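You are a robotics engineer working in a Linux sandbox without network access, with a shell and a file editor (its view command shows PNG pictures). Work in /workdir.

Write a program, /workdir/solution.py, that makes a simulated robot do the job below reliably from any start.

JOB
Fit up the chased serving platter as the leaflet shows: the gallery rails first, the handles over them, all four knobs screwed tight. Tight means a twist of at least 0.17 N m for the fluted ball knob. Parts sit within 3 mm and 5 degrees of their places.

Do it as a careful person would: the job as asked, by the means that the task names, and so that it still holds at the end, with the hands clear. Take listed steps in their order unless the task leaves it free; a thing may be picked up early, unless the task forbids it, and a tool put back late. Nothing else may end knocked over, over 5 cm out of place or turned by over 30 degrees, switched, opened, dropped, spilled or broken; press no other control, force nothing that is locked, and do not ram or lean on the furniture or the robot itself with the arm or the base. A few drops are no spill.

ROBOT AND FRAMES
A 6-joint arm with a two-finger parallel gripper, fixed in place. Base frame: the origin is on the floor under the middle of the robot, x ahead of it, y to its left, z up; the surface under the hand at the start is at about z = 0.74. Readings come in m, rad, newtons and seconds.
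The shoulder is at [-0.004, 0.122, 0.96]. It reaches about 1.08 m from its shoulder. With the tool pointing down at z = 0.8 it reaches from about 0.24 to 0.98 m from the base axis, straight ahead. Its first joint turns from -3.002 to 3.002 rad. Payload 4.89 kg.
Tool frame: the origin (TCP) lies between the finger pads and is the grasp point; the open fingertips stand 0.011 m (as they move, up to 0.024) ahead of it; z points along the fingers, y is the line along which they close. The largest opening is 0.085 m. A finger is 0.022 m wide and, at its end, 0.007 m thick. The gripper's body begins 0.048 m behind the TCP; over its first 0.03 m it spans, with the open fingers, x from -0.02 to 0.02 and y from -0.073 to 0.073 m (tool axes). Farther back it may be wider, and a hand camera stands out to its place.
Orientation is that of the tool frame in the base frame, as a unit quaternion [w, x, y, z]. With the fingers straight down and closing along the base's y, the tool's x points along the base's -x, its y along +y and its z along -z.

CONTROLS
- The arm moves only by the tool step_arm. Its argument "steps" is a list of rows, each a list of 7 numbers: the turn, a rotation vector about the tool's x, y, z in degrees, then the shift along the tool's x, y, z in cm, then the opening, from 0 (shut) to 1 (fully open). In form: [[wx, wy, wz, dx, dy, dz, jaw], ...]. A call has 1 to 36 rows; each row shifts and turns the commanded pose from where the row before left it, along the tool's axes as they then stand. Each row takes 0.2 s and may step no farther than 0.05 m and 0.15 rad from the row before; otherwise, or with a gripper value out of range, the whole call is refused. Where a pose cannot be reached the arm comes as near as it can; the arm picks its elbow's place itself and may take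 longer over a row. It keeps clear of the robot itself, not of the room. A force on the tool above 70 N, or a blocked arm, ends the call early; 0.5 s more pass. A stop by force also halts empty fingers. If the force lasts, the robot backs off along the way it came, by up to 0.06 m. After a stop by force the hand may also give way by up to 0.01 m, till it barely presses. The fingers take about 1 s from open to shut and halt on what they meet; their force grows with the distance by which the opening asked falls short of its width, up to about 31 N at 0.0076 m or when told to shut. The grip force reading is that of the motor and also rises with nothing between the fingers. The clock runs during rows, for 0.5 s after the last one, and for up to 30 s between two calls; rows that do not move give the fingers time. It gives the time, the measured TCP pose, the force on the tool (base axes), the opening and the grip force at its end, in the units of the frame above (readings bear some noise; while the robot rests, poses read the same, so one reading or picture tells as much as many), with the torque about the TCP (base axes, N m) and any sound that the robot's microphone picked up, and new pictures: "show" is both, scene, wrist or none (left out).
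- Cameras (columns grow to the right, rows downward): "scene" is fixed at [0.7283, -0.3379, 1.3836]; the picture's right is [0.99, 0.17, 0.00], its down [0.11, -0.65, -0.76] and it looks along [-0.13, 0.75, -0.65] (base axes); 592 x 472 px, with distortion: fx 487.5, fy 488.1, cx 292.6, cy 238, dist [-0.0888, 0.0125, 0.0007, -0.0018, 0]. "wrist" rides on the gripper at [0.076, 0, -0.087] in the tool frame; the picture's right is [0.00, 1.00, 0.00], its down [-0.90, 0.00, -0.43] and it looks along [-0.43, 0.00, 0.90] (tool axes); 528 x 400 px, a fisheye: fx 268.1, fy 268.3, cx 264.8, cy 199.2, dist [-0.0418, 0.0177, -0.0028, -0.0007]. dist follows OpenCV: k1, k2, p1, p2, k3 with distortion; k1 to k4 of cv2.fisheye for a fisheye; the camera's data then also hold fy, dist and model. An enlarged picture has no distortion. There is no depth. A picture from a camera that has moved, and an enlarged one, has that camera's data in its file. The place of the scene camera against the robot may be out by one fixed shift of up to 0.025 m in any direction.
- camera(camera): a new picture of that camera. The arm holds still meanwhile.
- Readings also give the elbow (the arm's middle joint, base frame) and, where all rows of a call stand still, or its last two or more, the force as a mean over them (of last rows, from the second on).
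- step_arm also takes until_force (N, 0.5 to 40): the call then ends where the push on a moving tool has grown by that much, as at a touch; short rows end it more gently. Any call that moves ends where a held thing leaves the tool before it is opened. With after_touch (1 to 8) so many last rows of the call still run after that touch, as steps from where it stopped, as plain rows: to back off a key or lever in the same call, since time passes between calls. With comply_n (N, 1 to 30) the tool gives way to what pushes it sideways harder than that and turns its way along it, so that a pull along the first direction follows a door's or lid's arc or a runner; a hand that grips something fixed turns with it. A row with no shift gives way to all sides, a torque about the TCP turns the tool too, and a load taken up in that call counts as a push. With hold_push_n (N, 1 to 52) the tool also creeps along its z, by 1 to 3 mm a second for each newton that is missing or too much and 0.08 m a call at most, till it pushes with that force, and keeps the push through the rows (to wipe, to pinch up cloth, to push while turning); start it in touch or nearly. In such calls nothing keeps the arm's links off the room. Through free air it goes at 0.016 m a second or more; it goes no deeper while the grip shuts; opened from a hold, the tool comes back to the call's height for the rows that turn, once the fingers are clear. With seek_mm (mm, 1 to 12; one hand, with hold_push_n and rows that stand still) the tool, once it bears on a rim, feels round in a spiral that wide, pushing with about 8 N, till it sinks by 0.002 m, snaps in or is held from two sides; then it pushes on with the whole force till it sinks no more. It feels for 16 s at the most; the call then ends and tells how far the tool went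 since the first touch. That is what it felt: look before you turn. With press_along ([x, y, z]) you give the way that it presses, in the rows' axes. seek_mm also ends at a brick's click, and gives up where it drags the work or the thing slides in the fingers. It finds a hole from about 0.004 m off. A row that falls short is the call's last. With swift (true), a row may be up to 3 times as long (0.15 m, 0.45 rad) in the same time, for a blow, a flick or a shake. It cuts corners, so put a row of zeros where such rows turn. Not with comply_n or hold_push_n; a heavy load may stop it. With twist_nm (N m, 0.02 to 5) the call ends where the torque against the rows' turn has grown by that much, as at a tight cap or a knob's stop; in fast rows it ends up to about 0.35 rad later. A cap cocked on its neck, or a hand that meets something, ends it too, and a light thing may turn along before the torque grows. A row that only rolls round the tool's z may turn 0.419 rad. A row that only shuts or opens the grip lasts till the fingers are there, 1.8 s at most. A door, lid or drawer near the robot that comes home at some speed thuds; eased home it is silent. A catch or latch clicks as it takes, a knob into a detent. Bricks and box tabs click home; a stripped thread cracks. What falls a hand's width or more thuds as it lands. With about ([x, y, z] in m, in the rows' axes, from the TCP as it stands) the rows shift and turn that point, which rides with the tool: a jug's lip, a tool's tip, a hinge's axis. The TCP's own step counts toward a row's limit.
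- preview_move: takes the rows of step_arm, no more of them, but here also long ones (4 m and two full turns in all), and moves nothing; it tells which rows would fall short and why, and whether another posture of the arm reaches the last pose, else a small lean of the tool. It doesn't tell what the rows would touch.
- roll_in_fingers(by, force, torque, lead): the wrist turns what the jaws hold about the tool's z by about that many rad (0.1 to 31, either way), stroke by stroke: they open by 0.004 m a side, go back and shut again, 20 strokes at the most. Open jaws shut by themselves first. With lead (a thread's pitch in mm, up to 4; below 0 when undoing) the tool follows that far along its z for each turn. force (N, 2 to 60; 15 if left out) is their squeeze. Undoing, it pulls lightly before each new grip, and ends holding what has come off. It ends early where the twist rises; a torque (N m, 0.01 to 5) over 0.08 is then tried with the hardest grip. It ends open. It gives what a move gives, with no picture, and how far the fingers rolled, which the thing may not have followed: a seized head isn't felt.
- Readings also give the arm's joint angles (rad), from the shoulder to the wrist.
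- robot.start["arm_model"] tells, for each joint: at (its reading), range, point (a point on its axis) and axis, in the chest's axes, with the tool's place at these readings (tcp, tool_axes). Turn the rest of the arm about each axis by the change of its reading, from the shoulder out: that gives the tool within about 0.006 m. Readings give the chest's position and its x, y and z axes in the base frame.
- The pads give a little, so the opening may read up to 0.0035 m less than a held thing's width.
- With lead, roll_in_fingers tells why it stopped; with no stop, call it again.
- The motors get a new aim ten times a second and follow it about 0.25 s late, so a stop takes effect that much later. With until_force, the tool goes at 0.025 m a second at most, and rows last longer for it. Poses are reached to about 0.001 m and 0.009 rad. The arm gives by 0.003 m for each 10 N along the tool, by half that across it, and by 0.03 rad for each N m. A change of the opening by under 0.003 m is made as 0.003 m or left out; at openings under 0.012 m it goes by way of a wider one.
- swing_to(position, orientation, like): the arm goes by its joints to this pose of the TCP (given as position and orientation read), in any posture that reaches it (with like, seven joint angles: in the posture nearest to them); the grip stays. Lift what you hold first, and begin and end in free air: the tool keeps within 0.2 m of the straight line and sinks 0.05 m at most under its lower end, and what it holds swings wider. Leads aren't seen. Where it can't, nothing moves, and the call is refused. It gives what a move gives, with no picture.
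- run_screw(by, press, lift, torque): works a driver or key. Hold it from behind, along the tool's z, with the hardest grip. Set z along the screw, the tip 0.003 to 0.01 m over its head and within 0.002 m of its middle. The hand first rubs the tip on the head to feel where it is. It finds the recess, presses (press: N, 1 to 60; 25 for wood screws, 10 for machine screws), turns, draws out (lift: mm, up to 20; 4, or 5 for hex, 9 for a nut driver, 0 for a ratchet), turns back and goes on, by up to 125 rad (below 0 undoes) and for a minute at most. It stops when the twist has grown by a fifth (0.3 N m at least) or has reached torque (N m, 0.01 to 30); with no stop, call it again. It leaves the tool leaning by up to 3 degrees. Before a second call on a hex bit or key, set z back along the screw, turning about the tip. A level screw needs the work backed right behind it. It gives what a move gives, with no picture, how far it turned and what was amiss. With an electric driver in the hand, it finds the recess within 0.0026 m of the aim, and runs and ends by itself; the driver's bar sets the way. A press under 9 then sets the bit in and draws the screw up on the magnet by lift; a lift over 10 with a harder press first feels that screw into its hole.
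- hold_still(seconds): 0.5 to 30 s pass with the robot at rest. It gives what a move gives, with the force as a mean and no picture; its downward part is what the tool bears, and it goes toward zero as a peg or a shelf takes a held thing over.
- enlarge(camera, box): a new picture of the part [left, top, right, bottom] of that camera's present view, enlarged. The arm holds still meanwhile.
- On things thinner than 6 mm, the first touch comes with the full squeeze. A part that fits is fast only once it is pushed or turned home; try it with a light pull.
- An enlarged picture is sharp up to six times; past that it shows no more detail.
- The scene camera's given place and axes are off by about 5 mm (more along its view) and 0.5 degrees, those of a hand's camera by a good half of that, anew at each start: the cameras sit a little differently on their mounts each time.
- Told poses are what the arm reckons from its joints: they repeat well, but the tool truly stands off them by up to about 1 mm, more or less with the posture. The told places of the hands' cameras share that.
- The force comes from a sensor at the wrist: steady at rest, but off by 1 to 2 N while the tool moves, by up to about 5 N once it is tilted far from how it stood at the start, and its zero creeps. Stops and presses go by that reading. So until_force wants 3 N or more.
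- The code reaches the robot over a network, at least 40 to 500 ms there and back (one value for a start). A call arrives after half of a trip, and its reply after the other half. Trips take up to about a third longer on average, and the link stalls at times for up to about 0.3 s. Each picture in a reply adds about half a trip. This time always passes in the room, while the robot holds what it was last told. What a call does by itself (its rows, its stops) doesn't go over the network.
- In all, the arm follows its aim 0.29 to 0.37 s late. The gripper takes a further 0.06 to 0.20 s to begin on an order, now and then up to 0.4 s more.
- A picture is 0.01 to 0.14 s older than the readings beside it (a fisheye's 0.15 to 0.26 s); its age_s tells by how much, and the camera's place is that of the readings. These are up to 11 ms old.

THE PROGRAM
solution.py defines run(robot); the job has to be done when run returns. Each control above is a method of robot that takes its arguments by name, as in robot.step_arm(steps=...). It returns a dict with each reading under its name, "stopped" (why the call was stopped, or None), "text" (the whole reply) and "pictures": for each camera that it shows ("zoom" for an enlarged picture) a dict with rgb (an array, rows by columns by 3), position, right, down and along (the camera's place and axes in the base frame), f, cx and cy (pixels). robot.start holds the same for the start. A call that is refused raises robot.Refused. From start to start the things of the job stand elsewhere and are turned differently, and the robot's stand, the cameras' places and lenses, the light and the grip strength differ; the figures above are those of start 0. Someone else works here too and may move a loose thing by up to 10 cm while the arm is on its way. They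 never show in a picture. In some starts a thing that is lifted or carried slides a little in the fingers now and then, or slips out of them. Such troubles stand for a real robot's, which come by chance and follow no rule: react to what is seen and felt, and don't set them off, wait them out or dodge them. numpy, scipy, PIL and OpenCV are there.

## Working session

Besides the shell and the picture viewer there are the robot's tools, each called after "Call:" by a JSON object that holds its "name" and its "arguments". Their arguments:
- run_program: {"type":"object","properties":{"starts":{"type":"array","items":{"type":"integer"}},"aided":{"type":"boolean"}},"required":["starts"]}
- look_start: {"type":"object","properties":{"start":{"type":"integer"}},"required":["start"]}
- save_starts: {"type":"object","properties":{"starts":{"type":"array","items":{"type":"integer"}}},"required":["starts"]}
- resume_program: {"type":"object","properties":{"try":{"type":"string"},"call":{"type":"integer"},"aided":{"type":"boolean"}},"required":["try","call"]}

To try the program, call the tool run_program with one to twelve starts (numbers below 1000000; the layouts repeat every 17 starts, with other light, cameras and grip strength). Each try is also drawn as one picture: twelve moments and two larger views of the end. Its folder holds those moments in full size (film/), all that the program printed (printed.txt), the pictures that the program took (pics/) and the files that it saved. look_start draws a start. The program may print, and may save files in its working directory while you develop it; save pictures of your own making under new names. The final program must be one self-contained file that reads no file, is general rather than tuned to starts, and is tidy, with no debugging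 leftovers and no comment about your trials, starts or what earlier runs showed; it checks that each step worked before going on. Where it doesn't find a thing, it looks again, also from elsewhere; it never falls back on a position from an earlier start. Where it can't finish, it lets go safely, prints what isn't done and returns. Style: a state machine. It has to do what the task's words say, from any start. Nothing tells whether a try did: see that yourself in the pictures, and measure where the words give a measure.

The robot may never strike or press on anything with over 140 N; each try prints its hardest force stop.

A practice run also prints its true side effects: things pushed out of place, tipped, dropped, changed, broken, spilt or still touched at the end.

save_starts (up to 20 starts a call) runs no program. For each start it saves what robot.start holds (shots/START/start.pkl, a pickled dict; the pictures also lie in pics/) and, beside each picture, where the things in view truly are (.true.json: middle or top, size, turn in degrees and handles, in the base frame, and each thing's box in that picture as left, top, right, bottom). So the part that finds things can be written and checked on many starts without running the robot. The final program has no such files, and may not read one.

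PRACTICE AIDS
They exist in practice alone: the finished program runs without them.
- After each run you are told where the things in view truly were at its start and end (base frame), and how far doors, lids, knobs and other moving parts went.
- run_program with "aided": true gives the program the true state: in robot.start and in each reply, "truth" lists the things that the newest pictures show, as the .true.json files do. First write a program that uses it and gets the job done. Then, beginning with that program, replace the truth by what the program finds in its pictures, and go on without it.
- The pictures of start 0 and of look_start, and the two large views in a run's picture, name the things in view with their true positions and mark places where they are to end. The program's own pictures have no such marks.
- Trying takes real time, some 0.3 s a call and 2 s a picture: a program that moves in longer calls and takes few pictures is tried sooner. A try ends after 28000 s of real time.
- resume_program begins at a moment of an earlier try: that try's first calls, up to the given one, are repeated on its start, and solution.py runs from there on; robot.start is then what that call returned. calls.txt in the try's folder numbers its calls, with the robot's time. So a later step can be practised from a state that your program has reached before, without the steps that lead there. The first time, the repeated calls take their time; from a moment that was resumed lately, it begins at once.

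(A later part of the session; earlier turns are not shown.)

```bash
cd /workdir; cut -c1-230 runs/010_start41/trace.txt | head -170
```

```text
== BEGIN 0.0 1
== SURVEY 1.6 2
platter 20 20 [0.6068 0.4523 0.7997] [ 0.04  0.04 75.95] [-0.   -0.    0.01]
[('r', 0.66, [0.725, 0.279]), ('r', 0.62, [0.426, 0.538]), ('h', 0.69, [0.38, 0.579]), ('h', 0.66, [0.913, 0.234]), ('k', 0.82, [0.791, 0.114]), ('k', 0.81, [0.249, 0.527]), ('k', 0.81, [0.771, 0.246]), ('k', 0.79, [0.414, 0.68])]
== CHOOSE 65.3 44
== LOCATE 65.3 44
rail 4 [(0.91, 0.01), (0.84, 0.02), (0.91, 0.01), (0.85, 0.02)] [0.7236 0.2787 0.7504] [-1.41 -0.43  8.37]
== GRASP 76.3 51
still (0.91, array([-0.1492,  0.5799]))
grip 0.0031 22.1 [0.3, -1.2, 0.0] [-26.9    0.56  28.16]
== ALIGN 88.9 57
check 2 2 [0.99, 0.88] [-0.13 -0.46  0.05] [-0.    0.01 -0.03]
in hand 0.75 [-0.66  0.79 -5.18] 0.0031
entry [ 0.67  0.2  -0.76] [0.1  0.09 0.09] [0.1, -0.6, -1.9]
== SLIP_ON 95.9 63
slip True 2.153 [0.3, -1.0, 0.6] [0.08, 0.08, 0.04]
== INSPECT 104.3 66
rail 4 [(0.54, 0.0), (0.78, 0.0), (0.52, 0.0), (0.79, 0.0)] [0.5371 0.4695 0.7645] [0.3  0.12 0.16]
seated? [[ 0.9   0.03 -0.27]
 [-0.27  0.33  0.6 ]]
== CHOOSE 112.5 74
== LOCATE 112.5 74
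rail 4 [(0.91, 0.01), (0.88, 0.02), (0.91, 0.0), (0.79, 0.02)] [0.4288 0.5335 0.7504] [ 2.96 -4.94  8.37]
== GRASP 119.5 81
still (0.91, array([-0.246 ,  0.7767]))
grip 0.0031 22.5 [-0.2, -1.4, 1.4] [-26.98  -0.75  28.23]
== ALIGN 132.1 87
check 2 2 [0.96, 0.92] [-0.11  0.46  0.05] [ 0.    0.01 -0.03]
in hand 0.79 [ 0.39 -0.22 -1.3 ] 0.0031
entry [-0.08  0.96 -0.2 ] [-0.03 -0.41  0.07] [0.3, -1.5, -2.0]
== SLIP_ON 139.1 93
slip False 0.1088 [-0.7, -1.3, 2.3] [0.05, 0.06, 0.02]
== INSPECT 147.6 96
rail 4 [(0.78, 0.0), (0.58, 0.0), (0.73, 0.0), (0.51, 0.0)] [0.676  0.4365 0.7636] [-0.38  1.75 -0.66]
seated? [[-0.09  1.55 -1.54]
 [-0.74  1.71  0.22]]
== CHOOSE 155.8 104
== LOCATE 155.8 104
handle 4 [(0.88, 0.02), (0.89, 0.0), (0.88, 0.02), (0.9, 0.01)] [0.3793 0.5759 0.7505] [-0.95 -3.25 -2.49]
== GRASP 164.1 111
still (0.92, array([0.259 , 0.1849]))
grip 0.0125 26.2 [0.0, -1.2, 0.0] [-0.21 -0.06 49.39]
== ALIGN 176.3 117
check 2 2 [0.97, 0.58] [ 0.42  0.81 -0.02] [ 0.   -0.    0.11]
in hand 0.82 [ 0.36 -0.92 -0.32] 0.0125
entry [ 0.52  0.57 -0.62] [ 0.31  0.03 -0.07] [0.4, -1.3, -1.4]
== SLIP_ON 183.9 123
slip False 0.1822 [0.0, -0.7, -1.5] [0.12, 0.0, 0.01]
== INSPECT 190.6 126
handle 4 [(0.79, 0.0), (0.76, 0.0), (0.85, 0.0), (0.79, 0.0)] [0.5769 0.3346 0.7826] [-0.57 -0.1   0.29]
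seated? [[-0.58 -0.38  0.89]
 [-0.45  0.15 -0.3 ]]
== CHOOSE 198.1 134
== LOCATE 198.1 134
handle 4 [(0.9, 0.02), (0.9, 0.01), (0.87, 0.02), (0.91, 0.0)] [0.9143 0.2317 0.7504] [ 1.28 -2.13 -2.6 ]
== GRASP 205.4 141
still (0.91, array([ 0.2582, -0.0534]))
grip 0.0125 25.6 [0.0, -1.1, -0.1] [-0.72 -0.1  49.29]
== ALIGN 217.8 147
check 2 2 [0.76, 0.9] [-0.29  0.39  0.06] [-0.   -0.01  0.05]
in hand 0.72 [ 0.36 -0.99 -1.66] 0.0125
entry [ 0.15  0.49 -0.74] [-0.05  0.16 -0.  ] [0.6, -1.8, -1.2]
== SLIP_ON 226.1 153
slip False 0.3609 [0.2, -1.3, -0.3] [0.16, 0.01, 0.04]
== INSPECT 232.7 156
handle 4 [(0.78, 0.0), (0.67, 0.0), (0.82, 0.0), (0.83, 0.0)] [0.6353 0.5717 0.782 ] [-0.84 -0.18 -0.34]
seated? [[-0.76  0.23 -0.14]
 [-0.96 -0.57 -0.53]]
== CHOOSE 240.3 164
== LOCATE 240.3 164
knob 0.65 [0.7903 0.1103 0.7621] [0.0297 0.063  0.9976] [-0.41 -3.55  2.08]
== GRASP 249.9 171
still (0.69, array([ 0.2003, -0.    ]))
grip 0.025 25.6 [0.5, -2.0, 0.5] [-0.36 -0.3  25.02]
== ALIGN 262.6 177
check 1 1 [0.8] [-0.58 -0.8  -0.  ] [-0.    0.    0.02]
in hand 0.56 [-0.15  0.32  0.  ] 0.025
entry [ 0.34 -0.4  -0.32] [ 0.17  0.18 -0.01] [0.4, -0.6, -0.5]
== SCREW_ON 271.0 182
knob on True 4.524 [-0.1, -1.1, -2.3]
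roll 7.0 4 [-0.657   0.5113  1.094 ] 0.6 -0.75 None 
roll 14.0 4 [-1.24  0.44  1.89] 0.9 -0.74 None 
roll 21.0 4 [-0.77  0.32  4.19] 0.8 -0.74 None 
roll 28.0 4 [-0.7   0.39  5.39] 0.7 -0.74 None 
roll 35.0 4 [-0.69  0.53  6.09] 0.9 -0.74 None 
roll 38.4 4 [-0.53  0.16  7.6 ] 0.6 0.59 the twist at the wrist rose to the torque asked for stopped: the twist at the wrist rose to the torque asked for
== INSPECT 472.2 196
knob 0.55 [0.5651 0.5885 0.8004] [-0.0209  0.0827  0.9964] [-0.55  0.03 -0.8 ]
seated? [[-0.55  0.03 -0.8 ]]
== CHOOSE 481.9 204
== LOCATE 481.9 204
knob 0.67 [0.2489 0.5257 0.762 ] [-0.0024  0.0497  0.9988] [-0.07 -1.5   2.03]
== GRASP 491.8 211
still (0.66, array([0.2002, 0.2005]))
grip 0.0246 25.9 [0.0, -2.5, -0.5] [-0.63 -0.75 24.37]
== ALIGN 504.6 217
check 1 1 [0.9] [-0.06 -0.4  -0.  ] [-0.   -0.    0.01]
in hand 0.52 [0.81 0.15 0.  ] 0.0246
entry [ 0.05 -0.07 -0.4 ] [-0.04 -0.29 -0.15] [-0.3, -1.6, -0.9]
== SCREW_ON 511.2 222
knob on False 5.1014 [-1.0, -1.6, 1.8]
roll 7.0 4 [0.03 0.04 0.2 ] 0.4 -0.75 None 
roll 14.0 4 [-0.12 -0.13  1.9 ] 0.2 -0.75 None 
roll 21.0 4 [ 0.05 -0.28  3.1 ] 0.6 -0.74 None 
roll 28.0 4 [-0.25 -0.08  4.8 ] 0.7 -0.75 None 
roll 35.0 4 [0.02 0.04 6.  ] 0.5 -0.74 None 
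roll 38.0 5 [-0.44 -0.16  7.9 ] 0.3 -0.18 the twist at the wrist rose to the torque asked for stopped: the twist at the wrist rose to the torque asked for
== INSPECT 724.2 237
knob 0.51 [0.5065 0.3521 0.8011] [0.0164 0.0745 0.9971] [-0.33  0.86 -0.1 ]
seated? [[-0.33  0.86 -0.1 ]]
== CHOOSE 733.8 245
== LOCATE 733.8 245
knob 0.65 [0.772  0.2477 0.7615] [0.0584 0.0294 0.9979] [1.1  1.45 1.48]
== GRASP 743.1 252
still (0.67, array([0.4006, 0.2006]))
grip 0.025 25.6 [0.1, -1.1, -0.2] [ 0.37 -0.34 24.12]
== ALIGN 755.8 258
check 1 1 [0.89] [-0.05  0.94  0.  ] [-0.    0.    0.01]
in hand 0.55 [-0.13  0.34  0.  ] 0.025
entry [-0.1   0.28  0.37] [0.11 0.09 0.06] [0.0, -1.1, -1.2]
== SCREW_ON 761.7 263
knob on True 4.9259 [0.0, -2.1, -2.8]
roll 7.0 4 [-0.5441 -0.0091  0.8966] 0.3 -0.6 None 
roll 14.0 4 [-0.47  0.03  3.3 ] 0.5 -0.61 None 
roll 21.0 4 [-0.36  0.29  3.4 ] 0.6 -0.61 None 
roll 28.0 4 [-0.55  0.22  4.9 ] 0.7 -0.62 None 
roll 35.0 4 [-0.43  0.16  6.  ] 0.7 -0.61 None 
roll 37.9 5 [-0.59 -0.    7.6 ] 0.4 -0.63 the twist at the wrist rose to the torque asked for stopped: the twist at the wrist rose to the torque asked for
== INSPECT 974.8 277
knob 0.61 [0.6462 0.3186 0.8004] [0.0072 0.0603 0.9982] [-0.36  1.13 -0.73]
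seated? [[-0.36  1.13 -0.73]]
== CHOOSE 984.8 285
== LOCATE 984.8 285
knob 0.63 [0.413  0.6793 0.7615] [0.0295 0.0905 0.9955] [-0.99 -0.22  1.49]
== GRASP 995.7 292
still (0.69, array([0.601 , 0.2007]))
grip 0.025 24.8 [0.0, -1.6, -0.3] [ 0.45  0.22 23.41]
TROUBLE stopped in row 5: the held thing left the tool; the commanded pose is now the measured one [0.4134 0.6794 0.8234]
== RECOVER 1007.4 298
== SURVEY 1011.9 301
platter 8 8 [0.6055 0.4543 0.7996] [-0.07  0.04 75.94] None
[('k', 0.82, [0.411, 0.68]), ('k', 0.59, [0.729, 0.817]), ('k', 0.57, [0.809, 0.752]), ('k', 0.44, [0.842, 0.804]), ('k', 0.42, [0.85, 0.71])]
== CHOOSE 1084.7 342
== LOCATE 1084.7 342
knob 0.69 [0.412  0.6793 0.7617] [0.0603 0.0827 0.9947] [ 0.63 -0.63  1.73]
== GRASP 1094.9 349
still (0.69, array([0., 0.]))
grip 0.025 25.8 [-0.2, -1.4, 0.6] [-0.46  0.36 23.27]
== ALIGN 1107.5 355
check 1 1 [0.69] [-4.09 -2.67 -0.01] [0.   0.   0.02]
in hand 0.54 [0.88 0.38 0.  ] 0.025
entry [ 0.46  0.08 -0.52] [-0.02  0.06  0.12] [-0.5, -1.2, -1.1]
== SCREW_ON 1114.6 360
knob on False 5.5185 [0.4, -1.0, 0.5]
roll 2.8 2 [-0.53 -1.68  2.83] 0.5 0.46 the grip shut on nothing stopped: the grip shut on nothing
roll 5.9 4 [-4.28 -0.29  0.53] 0.1 -0.66 it turns too hard, or the strokes slip, at about 0.09 N m stopped: it turns too hard, or the strokes slip, at about 0.09 N m
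roll 12.9 6 [-3.81  0.08  0.92] 0.7 -0.63 None 
roll 15.8 4 [-4.02  0.05  2.93] 0.5 -0.23 it turns too hard, or the strokes slip, at about 0.09 N m stopped: it turns too hard, or the strokes slip, at about 0.09 N m
roll 22.8 6 [-3.91  0.39  3.62] 0.6 -0.65 None 
roll 29.8 6 [-3.4   1.04  4.02] 0.6 -0.64 None 
roll 32.9 4 [-4.42 -0.26  3.73] 0.4 -0.63 it turns too hard, or the strokes slip, at about 0.10 N m stopped: it turns too hard, or the strokes slip, at about 0.10 N m
roll 39.9 4 [-3.7   0.3   3.72] 0.5 -0.61 None 
roll 43.1 4 [-3.19  0.45  4.02] 0.5 -0.61 it turns too hard, or the strokes slip, at about 0.09 N m stopped: it turns too hard, or the strokes slip, at about 0.09 N m
roll 45.9 4 [-3.08  0.14  3.62] 0.5 -0.24 it turns too hard, or the strokes slip, at about 0.08 N m stopped: it turns too hard, or the strokes slip, at about 0.08 N m
roll 52.9 6 [-3.98 -0.17  3.93] 0.6 -0.63 None 
roll 59.9 4 [-3.67 -0.56  3.73] 0.5 -0.61 None 
== INSPECT 1537.4 387
knob 0.22 [0.7008 0.558  0.792 ] [-0.5931 -0.0193  0.8049] [-0.08  5.54 -8.72]
== SURVEY 1547.1 395
platter 8 8 [0.6052 0.4539 0.7993] [ 0.04  0.02 76.18] None
```

```bash
cd /workdir && cut -c1-230 runs/010_start39/trace.txt | head -90
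```

```text
== BEGIN 0.0 1
== SURVEY 3.4 2
platter 20 20 [0.5785 0.3324 0.7996] [  0.15  -0.28 171.65] [-0.    0.    0.01]
[('r', 0.6, [0.41, 0.448]), ('r', 0.55, [0.692, 0.172]), ('h', 0.73, [0.365, 0.493]), ('h', 0.7, [0.686, 0.05]), ('k', 0.81, [0.832, 0.071]), ('k', 0.81, [0.893, 0.138]), ('k', 0.81, [0.233, 0.452]), ('k', 0.76, [0.29, 0.565])]
== CHOOSE 66.9 44
== LOCATE 66.9 44
rail 4 [(0.89, 0.02), (0.93, 0.01), (0.88, 0.02), (0.83, 0.02)] [0.4127 0.4487 0.7498] [2.97 0.51 7.85]
== GRASP 78.4 51
still (0.9, array([ 0.1547, -0.2797]))
grip 0.003 32.0 [-0.3, 0.0, 0.2] [-26.68  -0.08  28.3 ]
== ALIGN 91.9 57
check 2 2 [0.98, 0.89] [ 0.18 -0.53 -0.08] [ 0.    0.01 -0.03]
in hand 0.8 [-1.06  0.47 -1.4 ] 0.003
entry [-1.14 -0.06 -0.16] [-0.07  0.15 -0.06] [-0.1, 0.3, -1.6]
== SLIP_ON 99.1 63
slip False -0.2731 [-1.1, -1.2, 5.0] [0.06, 0.35, 0.05]
== INSPECT 107.8 66
rail 4 [(0.84, 0.0), (0.54, 0.0), (0.71, 0.0), (0.69, 0.0)] [0.567  0.261  0.7637] [-1.11  0.17 -0.06]
seated? [[-1.04  1.16 -0.63]
 [-1.34 -0.79  0.5 ]]
== CHOOSE 116.1 74
== LOCATE 116.1 74
rail 4 [(0.9, 0.02), (0.91, 0.02), (0.88, 0.02), (0.92, 0.0)] [0.6912 0.1759 0.7501] [-1.22  4.25  8.14]
== GRASP 123.6 81
still (0.9, array([0.4536, 0.1312]))
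grip 0.003 31.9 [-0.2, 0.2, 0.1] [-26.85  -0.05  27.52]
== ALIGN 136.4 87
check 2 2 [0.96, 0.95] [-0.61  0.12 -0.02] [ 0.    0.   -0.21]
in hand 0.76 [-0.57 -0.37 -1.19] 0.003
entry [-0.44 -0.37 -0.26] [-0.14 -0.08 -0.09] [0.0, -0.1, -1.7]
== SLIP_ON 143.6 93
slip False -0.5019 [1.3, 1.6, 1.3] [-0.03, -0.12, -0.01]
== INSPECT 151.9 96
rail 4 [(0.54, 0.0), (0.77, 0.0), (0.65, 0.0), (0.79, 0.0)] [0.5873 0.4029 0.7636] [-1.51 -0.44 -0.58]
seated? [[-1.48 -0.19 -0.53]
 [-1.55 -0.69 -0.63]]
== CHOOSE 160.2 104
== LOCATE 160.2 104
handle 4 [(0.89, 0.01), (0.89, 0.02), (0.88, 0.02), (0.85, 0.02)] [0.3661 0.4943 0.7505] [ 0.8   1.76 -2.53]
== GRASP 167.8 111
still (0.91, array([ 0.1102, -0.1645]))
grip 0.0125 35.6 [0.2, 0.3, 0.0] [ 0.02  0.54 50.43]
== ALIGN 180.6 117
check 2 2 [0.92, 0.81] [-0.6   0.3   0.02] [0.   0.   0.09]
in hand 0.73 [-0.63 -0.64  4.45] 0.0125
entry [ 0.09 -0.26 -0.53] [-0.15  0.32  0.1 ] [0.0, 0.1, -1.7]
== SLIP_ON 188.4 123
slip False 0.3695 [0.6, 1.6, 3.4] [-0.03, 0.07, 0.0]
== INSPECT 196.0 126
handle 4 [(0.75, 0.0), (0.58, 0.0), (0.83, 0.0), (0.55, 0.0)] [0.6995 0.3156 0.7776] [ 1.43  1.25 -4.17]
seated? [[ 1.76  1.76  0.23]
 [ 1.21  1.59 -8.59]]
== SURVEY 203.9 134
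platter 8 8 [0.5801 0.3352 0.8   ] [  4.14   5.38 171.43] None
[('h', 0.73, [0.687, 0.052]), ('h', 0.46, [0.702, 0.322]), ('k', 0.82, [0.894, 0.14]), ('k', 0.82, [0.233, 0.455]), ('k', 0.79, [0.292, 0.571]), ('k', 0.78, [0.834, 0.076]), ('k', 0.61, [0.802, 0.595]), ('k', 0.44, [0.682, 0.238])
== CHOOSE 277.8 175
== LOCATE 277.8 175
handle 4 [(0.85, 0.02), (0.89, 0.0), (0.84, 0.02), (0.89, 0.03)] [0.6881 0.0524 0.7502] [ 1.01  0.24 -2.83]
== GRASP 288.3 182
still (0.92, array([0.1495, 0.2043]))
grip 0.0125 35.8 [0.8, 0.2, 0.2] [-0.12  0.06 49.53]
== ALIGN 300.5 188
check 2 2 [0.9, 0.79] [ 0.14  0.08 -0.01] [ 0.   -0.    0.05]
in hand 0.8 [ 0.21  0.31 -1.22] 0.0125
entry [1.37 0.07 5.66] [ 0.42  0.1  -0.26] [-2.8, -1.4, 34.5]
== SLIP_ON 313.9 196
slip True 28.1942 [0.4, 0.4, 0.6] [-0.04, 0.11, 0.03]
slip True 28.0109 [0.4, 0.6, 0.5] [-0.06, 0.12, 0.02]
slip True 27.9957 [0.6, 0.9, 0.5] [-0.03, 0.1, 0.03]
== ALIGN 319.8 200
check 2 2 [0.89, 0.73] [-0.11 -0.27  0.06] [-0.    0.01  0.01]
in hand: not seen
== PUT_DOWN 322.9 204
rest [-0.05 -0.18  0.05] [ 0.  0. -1.] -0.0176
down False [ 0.5  -0.08 -6.93] [-0.3, 0.1, -1.4]
== LOCATE 337.9 209
handle 4 [(0.84, 0.02), (0.93, 0.0), (0.92, 0.01), (0.93, 0.01)] [0.6436 0.152  0.7499] [-1.61  2.66  6.86]
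== GRASP 344.6 216
still (0.84, array([-0.036 ,  0.1783]))
grip 0.0125 35.7 [0.2, 0.4, -0.1] [-0.01  0.25 49.67]
== ALIGN 357.2 222
check 2 2 [0.89, 0.81] [-0.08 -0.35  0.05] [-0.  0.  0.]
in hand 0.79 [-0.71  0.75 -1.63] 0.0125
entry [0.76 0.03 5.3 ] [ 0.2  -0.01  0.06] [-2.1, -1.6, 31.1]
== SLIP_ON 368.1 230
slip True 27.8334 [0.0, 0.0, 0.7] [0.02, 0.06, 0.03]
slip True 27.8285 [1.3, -0.1, 0.8] [0.01, 0.03, 0.03]
slip True 27.9212 [0.4, -0.3, 0.3] [0.07, 0.08, 0.03]
== ALIGN 373.8 234
check 2 2 [0.89, 0.73] [0.17 0.32 0.02] [-0.    0.01  0.03]
```

```bash
cd /workdir && ls && wc -l src/*.py && cat build.py rec.py && cat src/10_base.py
```

```text
build.py
dev.py
head0.py
head1.py
head2.py
load.py
mont.py
pics
rec.py
runs
shots
solution.py
src
start0
t1.py
t2.py
t3.py
t4.py
t5.py
t6.py
t7.py
t8.py
tail_survey.py
tmp
vis0.py
  156 src/10_base.py
  252 src/30_fine.py
   65 src/35_knob.py
   85 src/36_coarse.py
  197 src/40_robot.py
  132 src/50_inspect.py
  334 src/60_job.py
 1221 total
import glob,sys
s=''.join(open(f).read() for f in sorted(glob.glob('/workdir/src/*.py')))
for t in sys.argv[1:]: s+='\n\n'+open(t).read()
open('/workdir/solution.py','w').write(s)
compile(s,'solution.py','exec'); print(len(s.splitlines()),'lines')
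import pickle, traceback
np.set_printoptions(precision=4,suppress=True,linewidth=200)
class Rec:
    def __init__(s,r): s.r=r; s.start=r.start; s.Refused=r.Refused; s.log=[('start',{},s.strip(r.start))]
    def strip(s,d): return dict(d,pictures={c:{k:v for k,v in p.items() if k!='rgb'} for c,p in (d.get('pictures') or {}).items()})
    def __getattr__(s,n):
        def f(**k):
            r=getattr(s.r,n)(**k); s.log.append((n,k,s.strip(r))); return r
        return f
_run=run
def run(robot):
    r=Rec(robot)
    try: _run(r)
    except Exception: print(traceback.format_exc()[-900:])
    finally: pickle.dump(r.log,open('log.pkl','wb'))
_T=open('trace.txt','w')
def trace(*a):
    print(*[x.round(4) if isinstance(x,np.ndarray) and np.abs(x).max()<1.3 and x.shape==(3,) and x[2]>0.7 else x.round(2) if isinstance(x,np.ndarray) else round(float(x),4) if isinstance(x,float) else x for x in a],file=_T,flush=True)
"""Fit up the serving platter: two gallery rails, two handles over them, four knobs screwed tight.

The hand camera finds and measures everything; the scene camera only tells where the felt board is.
The job is run by a state machine (class Job) that checks each step before it goes on.
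All lengths are in metres, all angles in radians, all places in the base frame.
"""
from collections import Counter
from dataclasses import dataclass
from enum import Enum, auto

import cv2
import numpy as np
from scipy.ndimage import map_coordinates, maximum_filter
from scipy.optimize import least_squares, minimize
from scipy.spatial import cKDTree
from scipy.spatial.transform import Rotation

# ---------------------------------------------------------------- the kit

TABLE_Z = 0.74
BOARD_SIZE = np.array([0.30, 0.76])
BOARD_THICK = 0.010
PLATE_SIZE = np.array([0.28, 0.18])
STUDS = np.array([[1, 1, 0], [-1, 1, 0], [-1, -1, 0], [1, -1, 0]]) * [0.122, 0.072, 0]
STUD_HEIGHT = 0.0355            # from the plate's top to a stud's tip
PLATTER_HEIGHT = 0.0495         # from its feet to a stud's tip
STUD_RADIUS = 0.003
TIP_RADIUS = 0.002              # the flat end of a stud
HOLE_RADIUS = 0.0036            # the hole of an eye, seen from above
SINK_RADIUS = 0.0046            # the same hole from below, where it is countersunk
KNOB_PROFILE = np.array([[9.1, 0.0], [11.9, 4.4], [12.5, 12.9], [11.0, 18.0], [6.7, 22.0], [3.9, 23.6]]) / 1000

UP = np.array([0.0, 0.0, 1.0])


@dataclass(frozen=True)
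class Kind:
    """A kind of part. Its origin is the middle of its foot, its x runs from eye to eye and its z is up."""
    name: str
    span: float                 # from eye to eye
    rim: float                  # the radius of an eye, or of a knob
    top: float                  # the height of an eye's top face, or of a knob's middle
    seat: float                 # the height of its foot above the studs' tips, once fitted
    hold: tuple                 # where the TCP is when it is held, as (x, z)
    width: float                # what the fingers read on it
    opening: float              # the opening with which it is taken


RAIL = Kind("rail", 0.244, 0.0087, 0.018, -0.0355, (-0.027, 0.028), 0.0032, 0.026)
HANDLE = Kind("handle", 0.144, 0.0107, 0.007, -0.0175, (0.0, 0.050), 0.0125, 0.034)
KNOB = Kind("knob", 0.0, 0.0125, 0.0118, -0.0105, (0.0, 0.0245), 0.0249, 0.040)


# ---------------------------------------------------------------- geometry

def unit(v):
    return v / np.linalg.norm(v, axis=-1, keepdims=True)


def wrap(angle, period=2 * np.pi):
    return (angle + period / 2) % period - period / 2


def heading(yaw):
    return np.array([np.cos(yaw), np.sin(yaw), 0.0])


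def bearing(v):
    return float(np.arctan2(v[1], v[0]))


def turn(rotvec):
    return Rotation.from_rotvec(rotvec).as_matrix()


def rotvec_of(matrix):
    return Rotation.from_matrix(matrix).as_rotvec()


def angle_between(a, b):
    return float(np.arccos(np.clip(unit(a) @ unit(b), -1, 1)))


def frame(x, z):
    """Axes (as columns) with the given z, and x as near to the given one as that allows."""
    z = unit(np.asarray(z, float))
    x = unit(x - z * (x @ z))
    return np.column_stack([x, np.cross(z, x), z])


def tool_axes(yaw, lean=0.0):
    """Fingers down, the camera behind them as seen along yaw; lean swings the fingertips ahead."""
    return frame(-heading(yaw), heading(yaw) * np.sin(lean) - UP * np.cos(lean))


@dataclass
class Pose:
    p: np.ndarray
    R: np.ndarray

    def __mul__(self, other):
        return Pose(self.at(other.p), self.R @ other.R)

    def at(self, local):
        return self.p + np.asarray(local) @ self.R.T

    def local(self, points):
        return (np.asarray(points) - self.p) @ self.R

    def inverse(self):
        return Pose(-self.p @ self.R, self.R.T)

    def shifted(self, by):
        return Pose(self.p + by, self.R)

    def nudged(self, six):
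        """Shifted by six[:3] and turned by six[3:], both in the pose's own axes."""
        return self * Pose(np.asarray(six[:3], float), turn(six[3:]))


    def swung(self, rotvec, pivot):
        return Pose(pivot + turn(rotvec) @ (self.p - pivot), turn(rotvec) @ self.R)

    def near(self, other, distance, angle):
        return (np.linalg.norm(self.p - other.p) <= distance
                and np.linalg.norm(rotvec_of(self.R.T @ other.R)) <= angle)


@dataclass
class Part:
    kind: Kind
    pose: Pose

    @property
    def features(self):
        """The middles of its eyes' top faces, or a knob's middle."""
        ends = (-0.5, 0.5) if self.kind.span else (0.0,)
        return self.pose.at([[end * self.kind.span, 0, self.kind.top] for end in ends])

    @property
    def tilt(self):
        return angle_between(self.pose.R[:, 2], UP)

    def points(self):
        """Points spread over it, to keep clear of."""
        kind = self.kind
        low, high = (0.004, 0.02) if kind is KNOB else (0.0, kind.top)
        points = [circle(Pose(np.array([end * kind.span / 2, 0, z]), np.eye(3)), kind.rim, 12)
                  for end in (-1, 1) for z in (low, high)]
        points += [stroke(np.array([-kind.span / 2, 0, z]), np.array([kind.span / 2, 0, z]), 30) for z in (low, high)]
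        if kind is HANDLE:
            points.append(ARCH)
        return self.pose.at(np.vstack(points))


ARCH = np.array([[0.036 * np.cos(a), 0, 0.027 + 0.023 * np.sin(a)] for a in np.linspace(-0.9, np.pi + 0.9, 20)])
```

```bash
cd /workdir && cat src/30_fine.py src/35_knob.py
```

```text
# ---------------------------------------------------------------- pictures

CAMERA = Pose(np.array([0.0764, 0.0, -0.087]),
              np.array([[0, 1, 0], [-0.90283, 0, -0.43], [-0.43, 0, 0.90283]]).T)

# ways to mix a picture's (logarithmic) colours before its edges are taken
PLAIN = np.eye(3, dtype=np.float32)
VIVID = 3 * PLAIN - 2 / 3
GOLD = np.array([[0, 0, 0], [2, 2, 2], [-2, -2, -2]], np.float32)


@dataclass
class View:
    """An enlarged picture of the hand camera, with the tool's pose and the camera's place on the tool."""
    rgb: np.ndarray
    f: float
    centre: np.ndarray
    tool: Pose
    mount: Pose

    @staticmethod
    def of(picture, mount):
        told = Pose(np.array(picture["position"], float), frame(np.array(picture["right"]), picture["along"]))
        return View(picture["rgb"], picture["f"], np.array([picture["cx"], picture["cy"]]),
                    told * CAMERA.inverse(), mount)

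    @property
    def camera(self):
        return self.tool * self.mount

    def project(self, points, mount=None):
        local = (self.tool * (mount or self.mount)).local(points)
        return local[..., :2] / np.maximum(local[..., 2:], 1e-6) * self.f + self.centre

    def onto(self, point, origin, normal):
        """Where the ray through a point meets a plane."""
        eye = self.camera.p
        return eye + (point - eye) * ((origin - eye) @ normal) / ((point - eye) @ normal)

    def holds(self, points, margin=0):
        pixels = self.project(points)
        size = np.array(self.rgb.shape[1::-1])
        return np.all((pixels >= margin) & (pixels <= size - 1 - margin), axis=-1)

    def sample(self, points, blur=0.0):
        """Colours at a 2-D array of points."""
        rgb = cv2.GaussianBlur(self.rgb, (0, 0), blur) if blur > 0.7 else self.rgb
        return cv2.remap(rgb.astype(np.float32), self.project(points).astype(np.float32), None, cv2.INTER_LINEAR,
                         borderMode=cv2.BORDER_REPLICATE)


class Patch:
    """A view laid flat on a plane, with the directions of its edges."""

    def __init__(self, view, plane, half, step, mix=PLAIN, crisp=0.0, floor=1e-6):
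        self.view, self.plane, self.step = view, plane, step
        self.n = int(round(half / step))
        ticks = np.arange(-self.n, self.n + 1) * step
        x, y = np.meshgrid(ticks, ticks)
        self.points = plane.at(np.dstack([x, y, 0 * x]))
        self.seen = view.holds(self.points, 2)
        pixel = np.linalg.norm(plane.p - view.camera.p) / view.f
        self.rgb = view.sample(self.points, 0.4 * step / pixel)
        smooth = np.log(cv2.GaussianBlur(self.rgb, (0, 0), max(0.8, pixel / step)) + 12) @ mix
        gx = cv2.Sobel(smooth, -1, 1, 0) * self.seen[..., None]
        gy = cv2.Sobel(smooth, -1, 0, 1) * self.seen[..., None]
        slope = (gx + 1j * gy).astype(np.complex64)
        power = (np.abs(slope) ** 2).mean(-1)
        grain = np.median(power[self.seen]) if self.seen.any() else 0.0
        faint = floor + 2 * grain + crisp * cv2.GaussianBlur(power, (0, 0), 4.0)
        self.lines = (slope ** 2).mean(-1) / (power + faint)        # edge directions, either way round
        self.rises = slope.mean(-1) / np.sqrt(power + faint)        # which way it gets brighter

    def flatten(self, points):
        """Where points show in the patch, as complex numbers in pixels from its middle."""
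        eye, local = self.plane.local(self.view.camera.p), self.plane.local(points)
        flat = eye + (local - eye) * (eye[2] / (eye[2] - local[..., 2:]))
        return (flat[..., 0] + 1j * flat[..., 1]) / self.step

    def match(self, outline, reach, bright=0):
        """How well a closed or open line of points fits the edges, for each shift up to reach.

        bright is +1 if the left of the line has to be the brighter side, -1 the darker, 0 either.
        """
        flat = self.flatten(outline)
        normals = 1j * np.gradient(flat)
        normals /= np.abs(normals) + 1e-9
        r = int(reach / self.step)
        image = self.rises if bright else self.lines
        weights = bright * np.conj(normals) if bright else np.conj(normals) ** 2
        pad = max(0, r + int(np.abs(flat).max()) + 2 - self.n)
        image = np.pad(image, pad) if pad else image
        total = np.zeros((2 * r + 1, 2 * r + 1), np.complex64)
        for spot, weight in zip(flat, weights.astype(np.complex64)):
            col, row = (int(round(c)) + self.n + pad - r for c in (spot.real, spot.imag))
            total += weight * image[row:row + 2 * r + 1, col:col + 2 * r + 1]
        return total.real / len(flat)

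    def support(self, outline):
        """How well each point of a line fits the edges just where it is."""
        flat = self.flatten(outline)
        normals = 1j * np.gradient(flat)
        edges = map_coordinates(self.lines, [flat.imag + self.n, flat.real + self.n], order=1)
        return (edges * np.conj(normals / (np.abs(normals) + 1e-9)) ** 2).real

    def peaks(self, scores, count=1, apart=0.005, least=-1.0):
        """The best places of a map from match, as (score, point)."""
        top = maximum_filter(scores, size=2 * int(apart / self.step) + 1)
        rows, cols = np.nonzero((scores >= top) & (scores > least))
        r = len(scores) // 2
        return [(float(scores[rows[k], cols[k]]), self.plane.at(np.array([cols[k] - r, rows[k] - r, 0]) * self.step))
                for k in np.argsort(-scores[rows, cols])[:count]]


class Mosaic(Patch):
    """Several views laid flat on one plane."""

    def __init__(self, views, plane, half, step, mix):
        patches = [Patch(view, plane, half, step, mix, floor=0.6) for view in views]
        self.view, self.plane, self.step, self.n = views[0], plane, step, patches[0].n
        layers = np.maximum(1, sum(patch.seen for patch in patches)).astype(np.float32)
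        self.lines = sum(patch.lines for patch in patches) / layers
        self.rises = sum(patch.rises for patch in patches) / layers

    def search(self, shape, yaws, reach, bright=0, count=1):
        """The poses in the plane, as (score, pose), at which a shape fits best. A shape is a list of lines."""
        found = []
        for yaw in yaws:
            axes = self.plane.R @ turn(UP * yaw)
            scores = sum(len(line) * self.match(Pose(self.plane.p, axes).at(line), reach, bright) for line in shape)
            found += [(score / sum(map(len, shape)), Pose(point, axes)) for score, point in self.peaks(scores, count, 0.02)]
        return sorted(found, key=lambda entry: -entry[0])


def circle(plane, radius, count=40, start=0.0, span=2 * np.pi, below=0.0):
    angles = start + (np.arange(count) + 0.5) / count * span
    return plane.at(np.column_stack([radius * np.cos(angles), radius * np.sin(angles), 0 * angles - below]))


def stroke(a, b, count=12):
    return a + (b - a) * np.linspace(0, 1, count)[:, None]


def rectangle(size, spacing, corner=0.0):
    """The four sides of a rectangle about the origin, anticlockwise, less the corners."""
    corners = np.sign(STUDS) * [*size / 2, 0]
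    return [stroke(a + corner * unit(b - a), b - corner * unit(b - a), max(3, int(np.linalg.norm(b - a) / spacing)))
            for a, b in zip(corners, np.roll(corners, -1, axis=0))]


def polar(view, plane, radii):
    """Logarithmic colours along spokes from the plane's origin, and the spokes."""
    spokes = circle(Pose(np.zeros(3), np.eye(3)), 1.0, 72)
    return np.log(view.sample(plane.at(spokes[:, None] * np.asarray(radii)[None, :, None])) + 40), spokes


def sharpen_circle(view, plane, radius, slack, bright=0):
    """Fit a circle to the edge that runs within slack of a rough one. Gives its middle and radius."""
    offsets = np.linspace(-2 * slack, 2 * slack, 65)
    colours, spokes = polar(view, plane, radius + offsets)
    slope = np.gradient(cv2.GaussianBlur(np.exp(colours), (0, 1), 2.0), axis=1)
    slope = np.maximum(-bright * slope.mean(-1), 0) if bright else np.linalg.norm(slope, axis=-1)
    slope *= np.exp(-(offsets / (1.5 * slack)) ** 4)
    found = offsets[slope.argmax(1)]
    trust = np.minimum(1, slope.max(1) / (np.median(slope.max(1)) + 1e-6))
    terms = np.column_stack([spokes[:, :2], np.ones(len(spokes))])
    fit = least_squares(lambda x: trust * (terms @ x - found) / slack, np.zeros(3), loss="cauchy", f_scale=0.15,
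                        x_scale=slack).x
    return plane.at([fit[0], fit[1], 0]), radius + fit[2]


@dataclass
class Sighting:
    """A feature as seen in one view. Its point lies on the right ray; how far along is only rough."""
    view: View
    point: np.ndarray
    score: float
    sunk: float = 0.0           # how plainly an eye shows a countersink

    def miss(self, point, mount=None):
        """How far the sighting's ray passes from a point, across the picture."""
        pixels = self.view.project(point, mount) - self.view.project(self.point)
        return pixels * np.linalg.norm(point - self.view.camera.p) / self.view.f


def find_stud(view, guess, axis, reach):
    """The middle of a stud's flat tip, or None."""
    plane = Pose(guess, frame(view.camera.p - guess + 1e-4 * view.camera.R[:, 0], axis))
    patch = Patch(view, plane, reach + 0.008, 0.00016)
    scores = 0.55 * patch.match(circle(plane, TIP_RADIUS), reach, bright=1)
    scores += 0.25 * patch.match(circle(plane, STUD_RADIUS, 24, np.pi / 2, np.pi, 0.0012), reach)
    for side in (-STUD_RADIUS, STUD_RADIUS):
        scores += 0.1 * patch.match(stroke(plane.at([0, side, -0.0015]), plane.at([0, side, -0.008]), 6), reach)
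    score, point = patch.peaks(scores)[0]
    if score < 0.5 or not view.holds(point, 8):
        return None
    return Sighting(view, sharpen_circle(view, Pose(point, plane.R), TIP_RADIUS, 0.0004, bright=1)[0], score)


def find_eye(view, guess, axis, rim, reach):
    """The middle of an eye's top face, or None."""
    plane = Pose(guess, frame(view.camera.R[:, 0], axis))
    patch = Patch(view, plane, reach + rim + 0.002, 0.00025, crisp=0.2)
    found = []
    for scale in (0.88, 0.94, 1.0, 1.06, 1.12):
        outer = patch.match(circle(plane, rim * scale, 56), reach)
        holes = [patch.match(circle(plane, radius * scale), reach) for radius in (HOLE_RADIUS, SINK_RADIUS)]
        found.append((*patch.peaks((outer + np.maximum(*holes)) / 2)[0], scale))
    score, point, scale = max(found, key=lambda entry: entry[0])
    if score < 0.6 or not view.holds(point, 8):
        return None
    point, radius = sharpen_circle(view, Pose(point, plane.R), HOLE_RADIUS * scale, 0.0005)
    rings, _ = polar(view, Pose(point, plane.R), radius + np.array([0.0006, 0.0018]) * scale)
    sunk = float(np.abs(rings[:, 0] - rings[:, 1]).mean())
    return Sighting(view, view.camera.p + (point - view.camera.p) * HOLE_RADIUS / radius, score, sunk)


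def find_rim(view, guess, axis, rim, reach):
    """The middle of the top face of an eye that sits on a stud, or None."""
    plane = Pose(guess, frame(view.camera.p - guess + 1e-4 * view.camera.R[:, 0], axis))
    patch = Patch(view, plane, reach + rim + 0.002, 0.00025, VIVID, crisp=0.3)
    scores = 0.65 * patch.match(circle(plane, rim, 56), reach)
    scores += 0.35 * patch.match(circle(plane, HOLE_RADIUS, 20, -np.pi / 2, np.pi), reach)
    score, point = patch.peaks(scores)[0]
    return Sighting(view, point, score) if score > 0.4 else None


def fit_pose(start, model, sightings, spread, mount=None):
    """The pose that puts the model's points on their sightings, given as (index, Sighting).

    spread tells how far each of the six ways of start may be off. With mount, the camera's place on the
    tool is fitted too. Sightings that disagree are left out. Gives the pose, the mount and those kept.
    """
    spread = np.append(spread, [0.003] * 3 + [0.006] * 3 if mount else [])

    def unpack(x):
        return start.nudged((x * spread)[:6]), mount and mount.nudged((x * spread)[6:])

    def misses(x):
        pose, fitted = unpack(x)
        return np.array([sighting.miss(pose.at(model[k]), fitted) for k, sighting in sightings])

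    sightings = list(sightings)
    while sightings:
        x = least_squares(lambda x: np.append(misses(x) / 0.0003, x), np.zeros(len(spread)), loss="soft_l1").x
        sizes = np.linalg.norm(misses(x), axis=1)
        if sizes.max() < 0.0012:
            return *unpack(x), sightings
        del sightings[sizes.argmax()]
    return start, mount, []


def knob_outline(middle, axis, eye, count=72):
    """The outline of a knob as seen from eye."""
    sides = frame(np.cross(middle - eye, [0.6, 0.8, 0.01]), middle - eye)
    ways = circle(Pose(np.zeros(3), sides), 1.0, 96)
    along = ways @ axis
    across = ways - along[:, None] * axis
    radii, heights = KNOB_PROFILE[:, 0], KNOB_PROFILE[:, 1] - KNOB.top
    ring = np.argmax(np.outer(along, heights) + np.outer(np.linalg.norm(across, axis=1), radii), axis=1)
    corners = heights[ring, None] * axis + radii[ring, None] * unit(across + 1e-9)
    corners = np.vstack([corners, corners[:1]])
    run = np.append(0, np.cumsum(np.linalg.norm(np.diff(corners @ sides[:, :2], axis=0), axis=1)))
    stops = np.arange(count) * run[-1] / count
    return middle + np.column_stack([np.interp(stops, run, c) for c in corners.T])


def meet(origins, rays, guess):
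    """The point nearest to all rays; along a lone ray, the one nearest to guess."""
    across = [np.eye(3) - np.outer(ray, ray) for ray in rays]
    return np.linalg.solve(sum(across) + 1e-5 * np.eye(3), sum(a @ o for a, o in zip(across, origins)) + 1e-5 * guess)


def knob_patch(view, middle, reach, step):
    plane = Pose(middle, frame(view.camera.R[:, 0], view.camera.p - middle))
    return Patch(view, plane, reach + 0.017, step, VIVID, crisp=0.7)


def find_knob(views, guess, reach):
    """A knob's middle, its axis (foot to top) and the match, from two or more views of it."""
    axes = [UP] + [heading(yaw) * np.sin(tilt) + UP * np.cos(tilt)
                   for tilt, count in ((0.3, 6), (0.65, 10), (1.05, 14), (1.5, 24), (1.9, 14))
                   for yaw in np.arange(count) * 2 * np.pi / count]
    middle, origins = guess, [view.camera.p for view in views]
    for reach, step in ((reach, 0.0005), (0.002, 0.00025)):
        patches = [knob_patch(view, middle, reach, step) for view in views]
        trials = [[patch.peaks(patch.match(knob_outline(middle, axis, patch.view.camera.p), reach))[0]
                   for patch in patches] for axis in axes]
        ranks = np.argsort([-sum(score for score, _ in trial) for trial in trials])
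        places = [meet(origins, [unit(point - o) for (_, point), o in zip(trials[k], origins)], middle) for k in ranks[:3]]
        middle = places[0]
    patches = [knob_patch(view, middle, 0.002, 0.00016) for view in views]

    def refine(start):
        def pose(x):
            return start.nudged([*x[:3] * 0.0004, *x[3:] * 0.08, 0])

        def misfit(x):
            knob = pose(x)
            return -np.mean([patch.support(knob_outline(knob.p, knob.R[:, 2], patch.view.camera.p)) for patch in patches])

        best = minimize(misfit, np.zeros(5), method="Nelder-Mead",
                        options={"initial_simplex": np.vstack([np.zeros(5), np.eye(5)]), "xatol": 0.05, "maxfev": 250})
        return pose(best.x).p, pose(best.x).R[:, 2], -best.fun

    return max((refine(Pose(place, frame(np.array([0.6, 0.8, 0.01]), axes[k]))) for k, place in zip(ranks, places)),
               key=lambda found: found[2])



def spot_knob(view, guess, axis, reach):
    """The middle of a knob whose axis is known, from one view, or None."""
    patch = knob_patch(view, guess, reach, 0.0002)
    score, point = patch.peaks(patch.match(knob_outline(guess, axis, view.camera.p), reach))[0]
    return Sighting(view, point, score) if score > 0.25 else None
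```

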